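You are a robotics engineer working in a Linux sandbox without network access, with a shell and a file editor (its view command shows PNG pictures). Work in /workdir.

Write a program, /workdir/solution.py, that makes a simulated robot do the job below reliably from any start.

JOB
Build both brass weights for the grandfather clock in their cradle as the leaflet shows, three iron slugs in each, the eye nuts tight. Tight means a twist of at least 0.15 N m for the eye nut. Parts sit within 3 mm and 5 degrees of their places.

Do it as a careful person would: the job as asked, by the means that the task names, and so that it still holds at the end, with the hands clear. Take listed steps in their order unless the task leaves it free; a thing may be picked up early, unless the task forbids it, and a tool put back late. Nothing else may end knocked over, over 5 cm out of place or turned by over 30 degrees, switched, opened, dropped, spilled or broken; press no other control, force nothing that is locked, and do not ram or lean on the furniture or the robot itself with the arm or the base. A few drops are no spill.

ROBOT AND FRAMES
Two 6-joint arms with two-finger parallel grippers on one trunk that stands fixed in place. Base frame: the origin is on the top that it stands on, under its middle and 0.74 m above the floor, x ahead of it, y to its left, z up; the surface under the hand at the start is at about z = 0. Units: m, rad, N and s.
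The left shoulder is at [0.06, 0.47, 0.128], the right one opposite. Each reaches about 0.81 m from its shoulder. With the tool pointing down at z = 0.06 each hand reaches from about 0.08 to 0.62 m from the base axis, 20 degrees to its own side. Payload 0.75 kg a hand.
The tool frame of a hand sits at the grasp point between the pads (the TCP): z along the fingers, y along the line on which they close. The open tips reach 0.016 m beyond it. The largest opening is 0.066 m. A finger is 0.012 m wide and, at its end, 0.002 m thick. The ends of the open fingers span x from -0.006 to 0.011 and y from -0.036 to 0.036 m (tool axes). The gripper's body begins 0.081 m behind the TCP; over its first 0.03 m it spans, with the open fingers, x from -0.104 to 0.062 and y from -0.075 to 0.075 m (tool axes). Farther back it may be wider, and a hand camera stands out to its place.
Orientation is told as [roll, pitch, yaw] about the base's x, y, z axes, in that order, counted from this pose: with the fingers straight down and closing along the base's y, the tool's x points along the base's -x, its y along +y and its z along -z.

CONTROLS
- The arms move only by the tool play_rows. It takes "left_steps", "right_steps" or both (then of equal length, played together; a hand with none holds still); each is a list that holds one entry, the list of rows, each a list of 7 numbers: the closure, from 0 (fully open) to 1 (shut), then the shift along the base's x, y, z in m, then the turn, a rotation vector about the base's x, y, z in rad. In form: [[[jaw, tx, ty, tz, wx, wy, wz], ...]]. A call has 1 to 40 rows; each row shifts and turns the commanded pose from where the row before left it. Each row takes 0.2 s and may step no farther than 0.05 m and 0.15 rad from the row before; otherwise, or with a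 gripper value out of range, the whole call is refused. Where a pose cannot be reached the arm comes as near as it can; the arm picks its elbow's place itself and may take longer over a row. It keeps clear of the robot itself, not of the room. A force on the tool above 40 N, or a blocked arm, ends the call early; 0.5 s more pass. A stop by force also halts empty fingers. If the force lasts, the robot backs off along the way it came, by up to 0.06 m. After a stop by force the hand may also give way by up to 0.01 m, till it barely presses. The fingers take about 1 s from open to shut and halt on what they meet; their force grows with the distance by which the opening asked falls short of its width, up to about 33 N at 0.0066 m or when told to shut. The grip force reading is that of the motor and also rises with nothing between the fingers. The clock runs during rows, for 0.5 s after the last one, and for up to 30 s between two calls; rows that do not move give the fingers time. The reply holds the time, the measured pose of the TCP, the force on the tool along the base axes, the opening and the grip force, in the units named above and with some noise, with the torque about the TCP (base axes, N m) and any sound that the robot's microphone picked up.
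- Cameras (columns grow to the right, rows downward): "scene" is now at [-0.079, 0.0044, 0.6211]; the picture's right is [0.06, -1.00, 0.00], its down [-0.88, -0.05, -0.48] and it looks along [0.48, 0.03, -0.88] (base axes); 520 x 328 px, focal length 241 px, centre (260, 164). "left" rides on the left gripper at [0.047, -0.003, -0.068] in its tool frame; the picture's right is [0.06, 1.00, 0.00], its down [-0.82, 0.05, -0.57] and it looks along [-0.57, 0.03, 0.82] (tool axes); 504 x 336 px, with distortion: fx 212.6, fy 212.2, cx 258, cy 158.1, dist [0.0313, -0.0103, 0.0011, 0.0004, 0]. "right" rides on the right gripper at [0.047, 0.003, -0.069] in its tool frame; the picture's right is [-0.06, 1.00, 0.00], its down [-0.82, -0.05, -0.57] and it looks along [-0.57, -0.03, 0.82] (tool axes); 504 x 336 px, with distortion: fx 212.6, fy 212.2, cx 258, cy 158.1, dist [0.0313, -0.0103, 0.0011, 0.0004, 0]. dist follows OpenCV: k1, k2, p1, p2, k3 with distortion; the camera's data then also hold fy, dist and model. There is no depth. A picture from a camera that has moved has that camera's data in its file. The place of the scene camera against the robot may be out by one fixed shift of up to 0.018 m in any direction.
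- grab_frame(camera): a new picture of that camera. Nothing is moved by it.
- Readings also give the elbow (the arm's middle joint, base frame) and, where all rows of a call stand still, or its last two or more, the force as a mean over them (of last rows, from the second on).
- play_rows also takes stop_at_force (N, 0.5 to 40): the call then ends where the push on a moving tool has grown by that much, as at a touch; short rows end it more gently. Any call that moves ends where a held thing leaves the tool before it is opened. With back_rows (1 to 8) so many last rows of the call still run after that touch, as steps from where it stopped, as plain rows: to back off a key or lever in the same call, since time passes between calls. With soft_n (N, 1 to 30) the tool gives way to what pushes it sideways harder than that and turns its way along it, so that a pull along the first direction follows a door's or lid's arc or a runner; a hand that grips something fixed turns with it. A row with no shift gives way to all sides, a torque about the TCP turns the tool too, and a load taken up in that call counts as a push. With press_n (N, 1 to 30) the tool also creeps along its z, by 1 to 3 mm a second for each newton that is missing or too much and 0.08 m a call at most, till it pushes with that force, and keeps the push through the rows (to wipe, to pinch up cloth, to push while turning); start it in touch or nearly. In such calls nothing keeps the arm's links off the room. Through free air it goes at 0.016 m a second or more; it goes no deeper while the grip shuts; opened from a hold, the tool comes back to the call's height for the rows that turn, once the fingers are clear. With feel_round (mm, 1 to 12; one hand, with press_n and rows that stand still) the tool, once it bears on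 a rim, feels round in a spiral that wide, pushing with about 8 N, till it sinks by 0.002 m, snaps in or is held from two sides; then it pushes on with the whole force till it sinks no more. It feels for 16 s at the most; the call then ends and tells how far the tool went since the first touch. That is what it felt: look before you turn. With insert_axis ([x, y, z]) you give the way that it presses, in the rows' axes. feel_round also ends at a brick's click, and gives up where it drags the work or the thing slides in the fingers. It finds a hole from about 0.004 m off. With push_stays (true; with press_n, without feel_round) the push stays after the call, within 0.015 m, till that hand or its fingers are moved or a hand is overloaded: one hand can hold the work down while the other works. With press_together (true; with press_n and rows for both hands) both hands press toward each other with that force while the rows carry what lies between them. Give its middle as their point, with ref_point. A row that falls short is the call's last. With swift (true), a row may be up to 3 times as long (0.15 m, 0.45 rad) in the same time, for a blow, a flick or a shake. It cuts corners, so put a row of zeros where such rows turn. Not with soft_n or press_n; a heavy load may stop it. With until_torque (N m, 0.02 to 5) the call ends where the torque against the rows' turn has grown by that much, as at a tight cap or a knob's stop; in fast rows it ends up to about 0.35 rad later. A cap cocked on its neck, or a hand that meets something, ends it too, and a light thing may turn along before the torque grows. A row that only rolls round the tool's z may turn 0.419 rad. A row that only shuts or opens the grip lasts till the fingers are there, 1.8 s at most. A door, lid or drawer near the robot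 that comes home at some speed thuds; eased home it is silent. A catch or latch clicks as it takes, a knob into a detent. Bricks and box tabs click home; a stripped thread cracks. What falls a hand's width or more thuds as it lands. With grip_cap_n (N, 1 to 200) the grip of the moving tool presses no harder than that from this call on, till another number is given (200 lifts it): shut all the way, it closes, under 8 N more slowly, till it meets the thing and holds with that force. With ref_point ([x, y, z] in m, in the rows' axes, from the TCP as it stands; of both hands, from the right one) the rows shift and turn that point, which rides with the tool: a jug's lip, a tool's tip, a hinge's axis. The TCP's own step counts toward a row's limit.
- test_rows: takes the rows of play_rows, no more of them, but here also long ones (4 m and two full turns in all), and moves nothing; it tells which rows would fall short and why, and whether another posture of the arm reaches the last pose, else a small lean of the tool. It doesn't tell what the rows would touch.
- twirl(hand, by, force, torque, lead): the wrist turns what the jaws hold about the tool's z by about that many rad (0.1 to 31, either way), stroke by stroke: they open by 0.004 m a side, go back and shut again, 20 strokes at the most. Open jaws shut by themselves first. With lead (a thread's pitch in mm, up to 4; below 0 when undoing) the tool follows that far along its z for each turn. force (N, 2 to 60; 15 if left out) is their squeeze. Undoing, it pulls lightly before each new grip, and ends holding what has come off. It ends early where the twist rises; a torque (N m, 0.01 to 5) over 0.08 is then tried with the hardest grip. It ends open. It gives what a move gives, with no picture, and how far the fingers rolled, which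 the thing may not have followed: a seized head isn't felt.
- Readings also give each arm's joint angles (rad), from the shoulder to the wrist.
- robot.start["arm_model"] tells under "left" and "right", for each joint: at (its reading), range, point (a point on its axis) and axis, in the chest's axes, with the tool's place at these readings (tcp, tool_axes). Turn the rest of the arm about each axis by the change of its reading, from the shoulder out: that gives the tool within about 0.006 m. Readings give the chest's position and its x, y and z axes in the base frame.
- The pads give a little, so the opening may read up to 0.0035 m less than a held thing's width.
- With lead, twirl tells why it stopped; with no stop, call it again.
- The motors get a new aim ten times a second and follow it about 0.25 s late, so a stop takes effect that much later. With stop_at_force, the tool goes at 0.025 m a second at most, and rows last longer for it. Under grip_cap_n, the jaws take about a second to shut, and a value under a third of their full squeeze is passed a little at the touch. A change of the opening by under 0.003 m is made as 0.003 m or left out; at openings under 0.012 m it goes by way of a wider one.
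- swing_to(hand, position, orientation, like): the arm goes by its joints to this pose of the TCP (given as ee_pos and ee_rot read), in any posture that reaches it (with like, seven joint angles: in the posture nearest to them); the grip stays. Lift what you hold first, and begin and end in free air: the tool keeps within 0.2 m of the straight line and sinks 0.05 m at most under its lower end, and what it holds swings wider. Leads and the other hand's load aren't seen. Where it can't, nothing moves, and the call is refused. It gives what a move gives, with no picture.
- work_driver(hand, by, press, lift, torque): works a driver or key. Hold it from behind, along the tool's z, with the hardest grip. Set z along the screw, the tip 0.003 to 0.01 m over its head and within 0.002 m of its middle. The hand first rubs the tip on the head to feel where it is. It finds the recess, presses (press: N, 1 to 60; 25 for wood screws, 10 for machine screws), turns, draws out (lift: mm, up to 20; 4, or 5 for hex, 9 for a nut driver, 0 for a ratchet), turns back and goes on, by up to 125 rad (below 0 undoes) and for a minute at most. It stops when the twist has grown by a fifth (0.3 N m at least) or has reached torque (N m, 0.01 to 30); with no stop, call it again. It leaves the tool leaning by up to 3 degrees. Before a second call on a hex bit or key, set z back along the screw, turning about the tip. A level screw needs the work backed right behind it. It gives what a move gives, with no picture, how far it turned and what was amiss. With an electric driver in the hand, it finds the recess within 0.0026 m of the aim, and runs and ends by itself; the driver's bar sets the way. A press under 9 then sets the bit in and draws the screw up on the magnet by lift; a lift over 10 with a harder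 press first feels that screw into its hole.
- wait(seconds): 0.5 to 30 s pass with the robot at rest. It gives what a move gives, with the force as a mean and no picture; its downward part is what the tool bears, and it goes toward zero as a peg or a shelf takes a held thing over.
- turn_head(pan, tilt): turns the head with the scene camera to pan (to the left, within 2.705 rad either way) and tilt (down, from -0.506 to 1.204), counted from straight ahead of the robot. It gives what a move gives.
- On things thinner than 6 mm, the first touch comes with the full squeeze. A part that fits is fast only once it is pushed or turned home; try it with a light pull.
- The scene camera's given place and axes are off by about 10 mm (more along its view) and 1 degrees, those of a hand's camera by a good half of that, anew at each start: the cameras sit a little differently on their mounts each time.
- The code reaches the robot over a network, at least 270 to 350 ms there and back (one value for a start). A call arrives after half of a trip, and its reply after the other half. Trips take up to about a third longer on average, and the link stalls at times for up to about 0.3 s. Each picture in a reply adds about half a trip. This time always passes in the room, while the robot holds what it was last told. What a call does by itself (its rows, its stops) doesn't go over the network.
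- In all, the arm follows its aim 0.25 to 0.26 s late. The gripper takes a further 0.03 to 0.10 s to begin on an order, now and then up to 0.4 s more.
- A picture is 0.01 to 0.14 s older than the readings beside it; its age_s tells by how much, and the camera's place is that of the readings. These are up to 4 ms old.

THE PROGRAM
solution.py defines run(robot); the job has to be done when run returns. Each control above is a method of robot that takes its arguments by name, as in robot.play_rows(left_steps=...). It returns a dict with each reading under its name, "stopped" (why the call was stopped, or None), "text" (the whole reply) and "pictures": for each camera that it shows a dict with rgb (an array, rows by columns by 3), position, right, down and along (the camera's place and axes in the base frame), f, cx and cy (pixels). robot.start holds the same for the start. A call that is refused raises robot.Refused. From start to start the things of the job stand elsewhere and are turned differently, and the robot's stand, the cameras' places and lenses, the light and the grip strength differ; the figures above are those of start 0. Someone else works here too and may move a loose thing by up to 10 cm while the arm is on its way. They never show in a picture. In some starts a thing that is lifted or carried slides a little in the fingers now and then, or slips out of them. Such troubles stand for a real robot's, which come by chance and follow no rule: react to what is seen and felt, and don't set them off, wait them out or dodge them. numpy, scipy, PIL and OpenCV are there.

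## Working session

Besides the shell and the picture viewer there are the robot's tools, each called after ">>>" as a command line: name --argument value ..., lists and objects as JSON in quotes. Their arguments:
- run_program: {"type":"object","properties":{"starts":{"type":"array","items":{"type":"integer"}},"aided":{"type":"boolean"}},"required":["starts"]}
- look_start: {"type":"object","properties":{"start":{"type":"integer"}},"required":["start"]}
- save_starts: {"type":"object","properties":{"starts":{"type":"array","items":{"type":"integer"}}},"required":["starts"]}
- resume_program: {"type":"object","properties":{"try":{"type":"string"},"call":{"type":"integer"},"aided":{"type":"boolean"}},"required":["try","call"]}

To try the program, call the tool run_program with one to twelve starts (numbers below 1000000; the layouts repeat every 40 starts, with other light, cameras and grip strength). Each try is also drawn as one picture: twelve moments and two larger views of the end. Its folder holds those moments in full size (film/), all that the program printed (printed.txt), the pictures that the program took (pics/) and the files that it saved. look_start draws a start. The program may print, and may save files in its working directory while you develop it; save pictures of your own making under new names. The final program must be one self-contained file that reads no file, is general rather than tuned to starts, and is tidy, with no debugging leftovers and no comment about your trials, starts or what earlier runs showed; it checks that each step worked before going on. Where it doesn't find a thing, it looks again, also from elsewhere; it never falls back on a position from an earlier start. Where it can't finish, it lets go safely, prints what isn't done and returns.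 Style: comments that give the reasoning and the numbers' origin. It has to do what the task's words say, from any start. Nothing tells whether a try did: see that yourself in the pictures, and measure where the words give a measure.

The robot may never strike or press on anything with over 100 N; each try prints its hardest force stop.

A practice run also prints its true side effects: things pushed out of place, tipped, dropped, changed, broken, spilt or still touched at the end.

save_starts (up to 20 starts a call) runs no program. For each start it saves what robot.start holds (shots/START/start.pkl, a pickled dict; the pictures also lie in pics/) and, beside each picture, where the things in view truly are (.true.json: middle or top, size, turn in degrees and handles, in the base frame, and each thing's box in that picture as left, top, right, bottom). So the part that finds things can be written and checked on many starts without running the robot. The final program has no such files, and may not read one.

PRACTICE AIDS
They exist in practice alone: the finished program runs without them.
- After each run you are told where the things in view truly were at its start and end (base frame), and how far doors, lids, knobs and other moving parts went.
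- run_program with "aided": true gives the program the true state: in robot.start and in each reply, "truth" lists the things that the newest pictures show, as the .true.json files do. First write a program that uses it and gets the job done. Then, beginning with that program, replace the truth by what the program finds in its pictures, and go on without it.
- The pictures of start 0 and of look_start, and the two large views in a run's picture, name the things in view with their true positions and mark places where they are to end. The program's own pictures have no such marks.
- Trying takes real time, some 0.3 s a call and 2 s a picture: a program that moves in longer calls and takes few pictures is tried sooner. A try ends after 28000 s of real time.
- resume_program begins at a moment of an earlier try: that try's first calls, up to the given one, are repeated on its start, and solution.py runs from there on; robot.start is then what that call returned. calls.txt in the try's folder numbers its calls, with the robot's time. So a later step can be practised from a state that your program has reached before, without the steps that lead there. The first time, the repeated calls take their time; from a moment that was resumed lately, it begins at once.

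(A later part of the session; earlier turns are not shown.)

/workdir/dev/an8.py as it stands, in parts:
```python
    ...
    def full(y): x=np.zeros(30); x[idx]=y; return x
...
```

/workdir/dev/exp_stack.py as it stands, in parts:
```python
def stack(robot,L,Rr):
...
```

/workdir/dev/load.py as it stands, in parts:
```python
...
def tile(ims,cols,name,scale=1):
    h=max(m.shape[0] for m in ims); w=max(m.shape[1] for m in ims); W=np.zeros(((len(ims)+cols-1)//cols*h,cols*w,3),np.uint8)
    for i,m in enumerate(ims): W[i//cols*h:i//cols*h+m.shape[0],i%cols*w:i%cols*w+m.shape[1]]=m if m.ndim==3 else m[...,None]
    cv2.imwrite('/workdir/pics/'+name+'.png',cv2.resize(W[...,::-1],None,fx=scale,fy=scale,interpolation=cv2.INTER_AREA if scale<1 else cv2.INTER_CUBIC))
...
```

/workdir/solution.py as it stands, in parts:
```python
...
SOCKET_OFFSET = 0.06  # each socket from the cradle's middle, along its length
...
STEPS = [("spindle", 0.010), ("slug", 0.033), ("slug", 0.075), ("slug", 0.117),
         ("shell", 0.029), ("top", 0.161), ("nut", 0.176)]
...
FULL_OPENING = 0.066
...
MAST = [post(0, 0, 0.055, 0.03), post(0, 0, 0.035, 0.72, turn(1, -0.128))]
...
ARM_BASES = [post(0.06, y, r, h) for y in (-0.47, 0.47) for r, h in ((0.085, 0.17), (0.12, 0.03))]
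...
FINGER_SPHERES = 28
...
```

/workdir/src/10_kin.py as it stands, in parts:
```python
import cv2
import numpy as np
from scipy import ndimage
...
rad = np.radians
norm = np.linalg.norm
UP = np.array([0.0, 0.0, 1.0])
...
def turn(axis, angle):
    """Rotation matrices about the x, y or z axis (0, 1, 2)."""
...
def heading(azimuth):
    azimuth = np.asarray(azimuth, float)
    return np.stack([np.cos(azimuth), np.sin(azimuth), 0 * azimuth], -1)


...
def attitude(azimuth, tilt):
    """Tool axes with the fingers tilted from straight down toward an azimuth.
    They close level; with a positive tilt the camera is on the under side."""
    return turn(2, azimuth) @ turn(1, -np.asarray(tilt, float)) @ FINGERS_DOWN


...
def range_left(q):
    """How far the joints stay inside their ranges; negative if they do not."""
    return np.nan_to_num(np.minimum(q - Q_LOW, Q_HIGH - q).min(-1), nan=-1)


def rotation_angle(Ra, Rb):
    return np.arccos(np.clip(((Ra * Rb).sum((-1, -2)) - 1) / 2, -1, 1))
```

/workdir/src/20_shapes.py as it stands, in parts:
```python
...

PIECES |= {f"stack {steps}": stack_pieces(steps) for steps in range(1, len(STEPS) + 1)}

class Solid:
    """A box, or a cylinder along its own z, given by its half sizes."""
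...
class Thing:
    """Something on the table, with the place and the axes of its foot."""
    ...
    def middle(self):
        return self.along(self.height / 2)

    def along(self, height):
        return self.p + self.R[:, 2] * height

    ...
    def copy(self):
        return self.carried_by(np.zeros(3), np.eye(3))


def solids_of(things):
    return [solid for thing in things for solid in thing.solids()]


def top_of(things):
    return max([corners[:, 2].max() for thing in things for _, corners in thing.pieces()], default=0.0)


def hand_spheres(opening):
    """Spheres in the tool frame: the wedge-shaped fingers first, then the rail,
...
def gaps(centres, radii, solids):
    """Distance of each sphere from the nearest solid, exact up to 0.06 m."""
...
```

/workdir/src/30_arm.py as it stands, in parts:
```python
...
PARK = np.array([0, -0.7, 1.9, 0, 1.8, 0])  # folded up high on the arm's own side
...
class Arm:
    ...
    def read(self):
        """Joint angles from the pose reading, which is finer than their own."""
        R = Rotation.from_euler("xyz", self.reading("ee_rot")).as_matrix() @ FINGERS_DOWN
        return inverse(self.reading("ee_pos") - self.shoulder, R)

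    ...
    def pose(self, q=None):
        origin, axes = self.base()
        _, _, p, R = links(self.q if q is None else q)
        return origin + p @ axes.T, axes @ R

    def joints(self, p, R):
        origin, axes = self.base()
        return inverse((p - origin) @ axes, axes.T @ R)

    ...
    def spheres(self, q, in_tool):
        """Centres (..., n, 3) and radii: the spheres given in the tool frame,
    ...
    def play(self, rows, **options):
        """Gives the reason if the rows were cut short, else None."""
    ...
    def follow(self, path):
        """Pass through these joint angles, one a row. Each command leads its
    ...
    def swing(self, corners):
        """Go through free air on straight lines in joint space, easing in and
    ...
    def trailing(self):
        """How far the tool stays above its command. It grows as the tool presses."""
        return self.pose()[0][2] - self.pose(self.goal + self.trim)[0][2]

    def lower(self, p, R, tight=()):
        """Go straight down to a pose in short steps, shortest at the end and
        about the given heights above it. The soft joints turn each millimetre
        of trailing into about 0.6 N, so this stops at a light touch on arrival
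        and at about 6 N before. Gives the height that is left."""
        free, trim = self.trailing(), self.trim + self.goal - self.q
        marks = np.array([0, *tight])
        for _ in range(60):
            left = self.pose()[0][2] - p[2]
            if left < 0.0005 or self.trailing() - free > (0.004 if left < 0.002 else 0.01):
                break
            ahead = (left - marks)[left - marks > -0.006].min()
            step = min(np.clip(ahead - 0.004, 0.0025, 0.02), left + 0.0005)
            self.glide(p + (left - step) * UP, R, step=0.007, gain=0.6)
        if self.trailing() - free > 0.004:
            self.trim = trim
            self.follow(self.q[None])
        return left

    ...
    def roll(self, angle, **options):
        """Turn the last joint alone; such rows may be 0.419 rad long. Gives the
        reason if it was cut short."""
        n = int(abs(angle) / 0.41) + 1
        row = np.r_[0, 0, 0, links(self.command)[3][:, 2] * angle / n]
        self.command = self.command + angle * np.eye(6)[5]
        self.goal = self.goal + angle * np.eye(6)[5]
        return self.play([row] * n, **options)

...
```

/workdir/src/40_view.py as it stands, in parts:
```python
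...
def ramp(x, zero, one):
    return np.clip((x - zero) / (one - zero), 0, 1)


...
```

```bash
cd /workdir; python - <<'EOF'
def sub(f,a,b,n=1):
    s=open(f).read(); assert s.count(a)>=1,(f,a); open(f,'w').write(s.replace(a,b) if n==0 else s.replace(a,b,n))
f='src/30_arm.py'
sub(f,"        return self.play([row] * n, **options)","        return self.play([row] * n + [np.zeros(6)] * 2, **options)")
sub(f,'''        free, trim = self.trailing(), self.trim + self.goal - self.q
        marks = np.array([0, *tight])
''','''        free, marks = self.trailing(), np.array([0, *tight])
''')
sub(f,'''        if self.trailing() - free > 0.004:
            self.trim = trim
            self.follow(self.q[None])
''','''        if self.trailing() - free > 0.004:  # ease off, lest the hand jump when it lets go
            here, axes = self.pose()
            self.trim = self.trim + self.joints(here + (self.trailing() - free - 0.002) * UP, axes) - self.q
            self.follow(self.goal[None])
''')
EOF
cat > src/60_plan.py <<'EOF'


# ------------------------------------------------------------------ planning
# For each part: its width where it is gripped, and the grips as (tilt of the
# fingers from its axis, height on the axis, how far beyond the TCP that lies).
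# Slugs are taken at a slant so that the rod passes in front of the hand, the
# flat tops and nuts with the very fingertips.
WIDTH = {"spindle": 0.005, "slug": 0.048, "shell": 0.055, "top": 0.056, "nut": 0.02}
GRIPS = {"spindle": [(tilt, 0.09, 0.004) for tilt in (40, 52, 64, -52)],
         "slug": [(32, 0.026, 0.002), (42, 0.026, 0.002), (51, 0.027, 0.003), (59, 0.031, 0.003),
                  (-48, 0.027, 0.003)],
         "shell": [(tilt, 0.115, 0.003) for tilt in (15, 32, 45, 58, -48)],
         "top": [(tilt, 0.0105, 0.011) for tilt in (0, 18, 32, 42)],
         "nut": [(tilt, 0.0075, 0.0105) for tilt in (60, 74, 86, -60, -74, -86)]}
SPINS = rad(np.arange(0, 360, 10))
# A pose scores up to 1 with ample room all round, and 0 where it just fails.
GOOD_ENOUGH = 0.15


def pre_opening(kind):
    return min(WIDTH[kind] + 0.024, FULL_OPENING)


def grip_poses(part):
    """Tool poses (grips x spins) that hold a part where it is."""
    tilt, height, beyond = np.array(GRIPS[part.kind]).T[..., None]
    R = part.R @ attitude(SPINS, rad(tilt))
    return part.along(height[..., None]) - beyond[..., None] * R[..., 2], R


def carrying_poses(held, p, R):
    """Tool poses that bring a held part to the place p with the axes R."""
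    tool = R @ held.R.T
    return p - tool @ held.p, tool


def own_gap(centres, radii):
    """Room between a hand and its own upper arm."""
    apart = norm(centres[..., :-10, None, :] - centres[..., None, -3:, :], axis=-1)
    return (apart - radii[:-10, None] - radii[-3:]).min((-1, -2))


def arm_gap(centres, radii, arm, q):
    """Room between spheres and an arm at these joint angles."""
    theirs, sizes = arm.spheres(q, arm.in_tool())
    square = (centres**2).sum(-1)[..., None] + (theirs**2).sum(-1) - 2 * centres @ theirs.T
    return (np.sqrt(np.maximum(square, 0)) - sizes).min(-1) - radii


def match_grips(pick, put, part, into_socket):
    """Scores for carrying a part with each grip and spin. A round part can be
    put down facing any way. A spindle fits its socket in four ways only, and as
    long as its boss has not been seen it should be possible to meet any."""
    if not into_socket:
        reach = put.max(1, keepdims=True)
    else:
        quarters = put.reshape(len(put), 4, -1).max(1)
        if part.yaw_known:
            reach = np.tile(np.minimum(quarters, np.roll(quarters, 1, 1)), 4)
        else:
            reach = np.maximum(quarters, 0).mean(1, keepdims=True)
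    return np.minimum(pick, reach) * (1 + 0.1 * np.maximum(pick, reach))


class Scene:
    """What is known to be on the table, and what the arms can do among it."""

    def __init__(self, fixtures, loose, table):
        self.fixtures, self.loose, self.cradle = fixtures, loose, fixtures[0]
        self.steps = [0, 0]  # how far each weight has got
        self.stacks = [[], []]
        self.doubtful = []  # room kept free round a part that has gone missing
        # Cells well inside the table's edges; the things on it leave holes to fill.
        table = ndimage.minimum_filter(ndimage.maximum_filter(table, 25), 25 + 30)
        self.ground = GRID[::8, ::8][table[::8, ::8]]

    def seat(self, index, height=0.0):
        return self.cradle.p + self.cradle.R[:, 1] * SOCKET_OFFSET * (2 * index - 1) + height * UP

    def set_steps(self, index, steps):
        self.steps[index] = steps
        self.stacks[index] = [Thing(f"stack {steps}", self.seat(index), self.cradle.R)] if steps else []

    def later(self, steps):
        """The scene after so many steps, with the loose parts gone."""
        scene = copy.copy(self)
        scene.loose, scene.steps, scene.stacks = [], [0, 0], [[], []]
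        for index in (0, 1):
            scene.set_steps(index, steps)
        return scene

    def beneath(self, index):
        return self.stacks[index] or [self.cradle]

    def missing(self):
        """The kinds of part of which fewer are known than are still needed."""
        needed = Counter(kind for steps in self.steps for kind, _ in STEPS[steps:])
        return list(needed - Counter(part.kind for part in self.loose))

    def things(self):
        return self.fixtures + self.loose + self.stacks[0] + self.stacks[1]

    def obstacles(self, without=()):
        # The window sill runs along behind the leaflet.
        sill = Solid(self.cradle.p + [0.65, 0, 0], (0.2, 2, 0.22))
        things = [thing for thing in self.things() if thing not in without]
        return solids_of(things) + MAST + ARM_BASES + [sill] + self.doubtful

    def columns(self, arm, part, p, R, beneath=()):
        """Judge tool poses that hold a part at rest on the table or on a stack.
        The hand comes straight down to such a pose and leaves straight up, both
        with the part and without. Gives a score, positive where this can be
        done, and the rise after which the arm is free to swing."""
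        shape, p, R = p.shape[:-1], p.reshape(-1, 3), R.reshape(-1, 3, 3)
        score, rise = np.full(len(p), -1.0), np.zeros(len(p))
        can = (range_left(arm.joints(p, R)) > 0) & (np.abs(R[:, 2, 1]) < 0.3)
        if can.any():
            p, R = p[can], R[can]
            least = np.maximum(top_of([part, *beneath]) + 0.028 - p[:, 2],
                               max(top_of(beneath) + 0.024 - part.p[2], 0.04))
            rises = np.c_[least[:, None] * np.linspace(0, 1, 6), least[:, None] + [0.03, 0.06, 0.1]]
            q = arm.joints(p[:, None] + rises[..., None] * UP, R[:, None])
            others, own = self.obstacles([part, *beneath]), [TABLE] + solids_of([part, *beneath])
            room = []
            for opening, heights in ((pre_opening(part.kind), slice(0, 5)), (FULL_OPENING, slice(5, 9))):
                centres, radii = arm.spheres(np.nan_to_num(q[:, heights]), hand_spheres(opening))
                close = gaps(centres, radii, own)
                fingers = close[..., :FINGER_SPHERES]  # they have to come near, but not touch
                fingers[:] = np.where(fingers < -0.0015, -1, fingers + 0.02)
                room.append(np.minimum(np.minimum(close, gaps(centres, radii, others)).min(-1),
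                                       own_gap(centres, radii)))
            room = np.hstack(room)
            carried = part.spheres()
            lifted = gaps(carried[:, :3] + rises[..., None, None] * UP, carried[:, 3], others).min(-1)
            free = (room > 0.018) & (lifted > 0.012) & (np.arange(9) >= 5)
            first, rows = free.argmax(1), np.arange(len(p))
            quality = np.minimum((room - 0.005) / 0.013, range_left(q) / 0.2)
            worst = np.minimum.accumulate(quality, 1)[rows, first]
            # Of equal poses, those with the forearm least rolled move most evenly.
            score[can] = np.where(free.any(1), np.minimum(worst, 1)
                                  * (1 - 0.08 * np.abs(np.nan_to_num(q[:, 0, 3]))), -1)
            rise[can] = rises[rows, first]
        return score.reshape(shape), rise.reshape(shape)

    def grip_scores(self, arm, part, beneath=()):
        p, R = grip_poses(part)
        if part.kind == "nut" and not beneath and not part.upright:
            p[:, np.abs(np.sin(SPINS)) > 0.01] = np.nan  # the fingers close level, in the eye's plane
        return self.columns(arm, part, p, R, beneath)[0]

    def fitting_scores(self, arm, index):
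        """Scores of the grips for putting the next part on a weight."""
        kind, height = STEPS[self.steps[index]]
        return self.grip_scores(arm, Thing(kind, self.seat(index, height), self.cradle.R), self.beneath(index))

    def free_spots(self, without=()):
        """Free places on the table before the robot."""
        spots = self.ground[(np.abs(self.ground[:, 0] - 0.28) < 0.26) & (np.abs(self.ground[:, 1]) < 0.4)]
        return spots[gaps(spots + 0.015 * UP, np.zeros(1), self.obstacles(without)) > 0.05]

    def dragging(self, arm, nut, end):
        """The best way to set the shut fingertips into a lying nut's eye and to
        draw it to a spot: the score, and the tool's pose in the eye."""
        tilt = np.repeat(rad([0, 18, -18, 34, -34]), 18)
        R = attitude(np.tile(SPINS[::2], 5), tilt)
        # The lower corner of the 0.012 m wide tips goes to the eye's middle.
        eye = nut.along(RING_MIDDLE) * [1, 1, 0]
        p = eye - FINGERTIP * R[..., 2] - 0.006 * np.sin(tilt)[:, None] * R[..., 0]
        way = np.vstack([np.outer([0.07, 0.035], UP), np.outer(np.linspace(0, 1, 6), end - eye),
                         end - eye + np.outer([0.035, 0.07], UP)])
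        q = arm.joints(p[:, None] + way, R[:, None])
        centres, radii = arm.spheres(np.nan_to_num(q), hand_spheres(0))
        room = gaps(centres, radii, self.obstacles([nut]))
        room[..., :FINGER_SPHERES] += 0.005
        room = np.minimum(room.min(-1), own_gap(centres, radii))
        score = np.minimum(np.minimum((room - 0.005) / 0.013, range_left(q) / 0.2).min(1), 1)
        score *= 1 - 0.5 * np.abs(tilt) - 0.08 * np.abs(np.nan_to_num(q[:, 2, 3]))
        return score.max(), p[score.argmax()], R[score.argmax()]

    def room(self, arm, q, in_tool, others):
        """Room round an arm at joint angles q, with the other arm at any of 'others'."""
        centres, radii = arm.spheres(q, in_tool)
        gap = gaps(centres, radii, self.obstacles() + [TABLE])
        for theirs in others:
            gap = np.minimum(gap, arm_gap(centres, radii, arm.other, theirs) - 0.025)
        return np.minimum(gap.min(-1), own_gap(centres, radii) + 0.02)

    def route(self, arm, goal):
        """Corners of a way in joint space, from a small random road map whose
        edges are only checked when a shortest way uses them."""
        start, in_tool, others = arm.q, arm.in_tool(), [arm.other.q]
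        ends, axes = arm.pose(np.array([start, goal]))
        end_room = self.room(arm, np.array([start, goal]), in_tool, others)

        def lean(R):
            return np.arccos(np.clip((R @ arm.held.R[:, 2])[..., 2], -1, 1))

        def passable(q):
            """The arm may begin and end in a tight place if it gains room from
            there. A heavy part is kept near upright, so as not to swivel."""
            p, R = arm.pose(q)
            wanted = (end_room - 0.003 + 0.2 * norm(p[:, None] - ends, axis=-1)).min(-1)
            good = self.room(arm, q, in_tool, others) > np.minimum(wanted, 0.03)
            if arm.held and arm.held.kind != "nut":
                good &= lean(R) < max(rad(30), lean(axes).max() + rad(10))
            return good

        def passable_edge(a, b):
            return passable(a + np.linspace(0, 1, int(np.abs(b - a).max() / 0.035) + 3)[:, None] * (b - a)).all()

        if passable_edge(start, goal):
            return [goal]
        random = np.random.default_rng(0)
        for count in (200, 700):
            like = random.integers(2, size=count)
            spread = random.uniform(0, 1, count)
            waist = np.array([start[0], goal[0]])
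            about = turn(2, spread * (waist[1 - like] - waist[like] + random.normal(0, 0.3, count)))
            p = arm.shoulder + (about @ (ends[like] - arm.shoulder)[..., None])[..., 0]
            p += random.uniform(0, 0.2, (count, 1)) * UP
            p -= (random.uniform(0, 1, count)**2 * 0.4)[:, None] * (p - arm.shoulder) * [1, 1, 0]
            nodes = arm.joints(p, turn(2, spread * random.normal(0, 0.5, count)) @ about @ axes[like])
            nodes = np.vstack([nodes, PARK, nodes + spread[:, None] * (PARK - nodes)])
            nodes = nodes[range_left(nodes) > 0]
            nodes = np.vstack([start, goal, nodes[passable(nodes)][:count // 3]])
            cost = joint_distance(nodes[:, None], nodes) + 0.15
            checked = set()
            while len(checked) < count:
                length, before = dijkstra(cost, indices=0, return_predecessors=True)
                if not np.isfinite(length[1]):
                    break
                way = [1]
                while way[0] != 0:
                    way.insert(0, before[way[0]])
                for edge in zip(way, way[1:]):
                    if edge not in checked:
                        checked.add(edge)
                        if not passable_edge(*nodes[list(edge)]):
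                            cost[edge] = cost[edge[::-1]] = np.inf
                            break
                else:
                    return list(nodes[way[1:]])
        return None

    def viewpoints(self, arm, points, elevations, distances, subjects=(), others=()):
        """Joint angles from which a hand camera sees these points, with the
        azimuth of its sight and a score. The points come to lie just beyond the
        fingertips in the picture, 20 degrees from the tool's z. The other arm
        may go on to the joint angles 'others' meanwhile."""
        azimuth, elevation, distance = (g.ravel() for g in np.meshgrid(SPINS, rad(elevations), distances))
        sight = heading(azimuth) * np.cos(elevation)[:, None] - np.sin(elevation)[:, None] * UP
        eye = points.mean(0) - distance[:, None] * sight
        R = attitude(azimuth, rad(70) - elevation)
        q = arm.joints(eye - R @ arm.mount[0], R)
        can = range_left(q) > 0.02
        q, eye, azimuth, distance = q[can], eye[can], azimuth[can], distance[can]
        room = self.room(arm, q, hand_spheres(FULL_OPENING), [arm.other.q, *others])
        rays = points[:, None] + np.linspace(0.25, 0.9, 12)[:, None] * (eye[:, None, None] - points[:, None])
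        solids = [solid for solid in self.obstacles(subjects) if solid not in self.doubtful]
        clear = np.minimum(gaps(rays, np.zeros(1), solids), arm_gap(rays, 0, arm.other, arm.other.q))
        shown = ramp(clear.min(-1), 0.0, 0.01).mean(-1)
        score = shown * ramp(room, 0.02, 0.03) * np.sqrt(min(distances) / distance)
        good = (score > 0.2) & (shown > 0.6)
        return q[good], azimuth[good], score[good]
EOF
python - <<'EOF'
def sub(f,a,b,n=1):
    s=open(f).read(); assert s.count(a)>=1,(f,a); open(f,'w').write(s.replace(a,b) if n==0 else s.replace(a,b,n))
f='/workdir/src/10_kin.py'
sub(f,"import cv2\n","import copy\nfrom collections import Counter\n\nimport cv2\n")
sub(f,"def rotation_angle(",'''def joint_distance(a, b):
    return norm((a - b) * [1, 1, 1, 0.5, 0.5, 0.3], axis=-1)


def rotation_angle(''')
EOF
```

```text
(no output)
```

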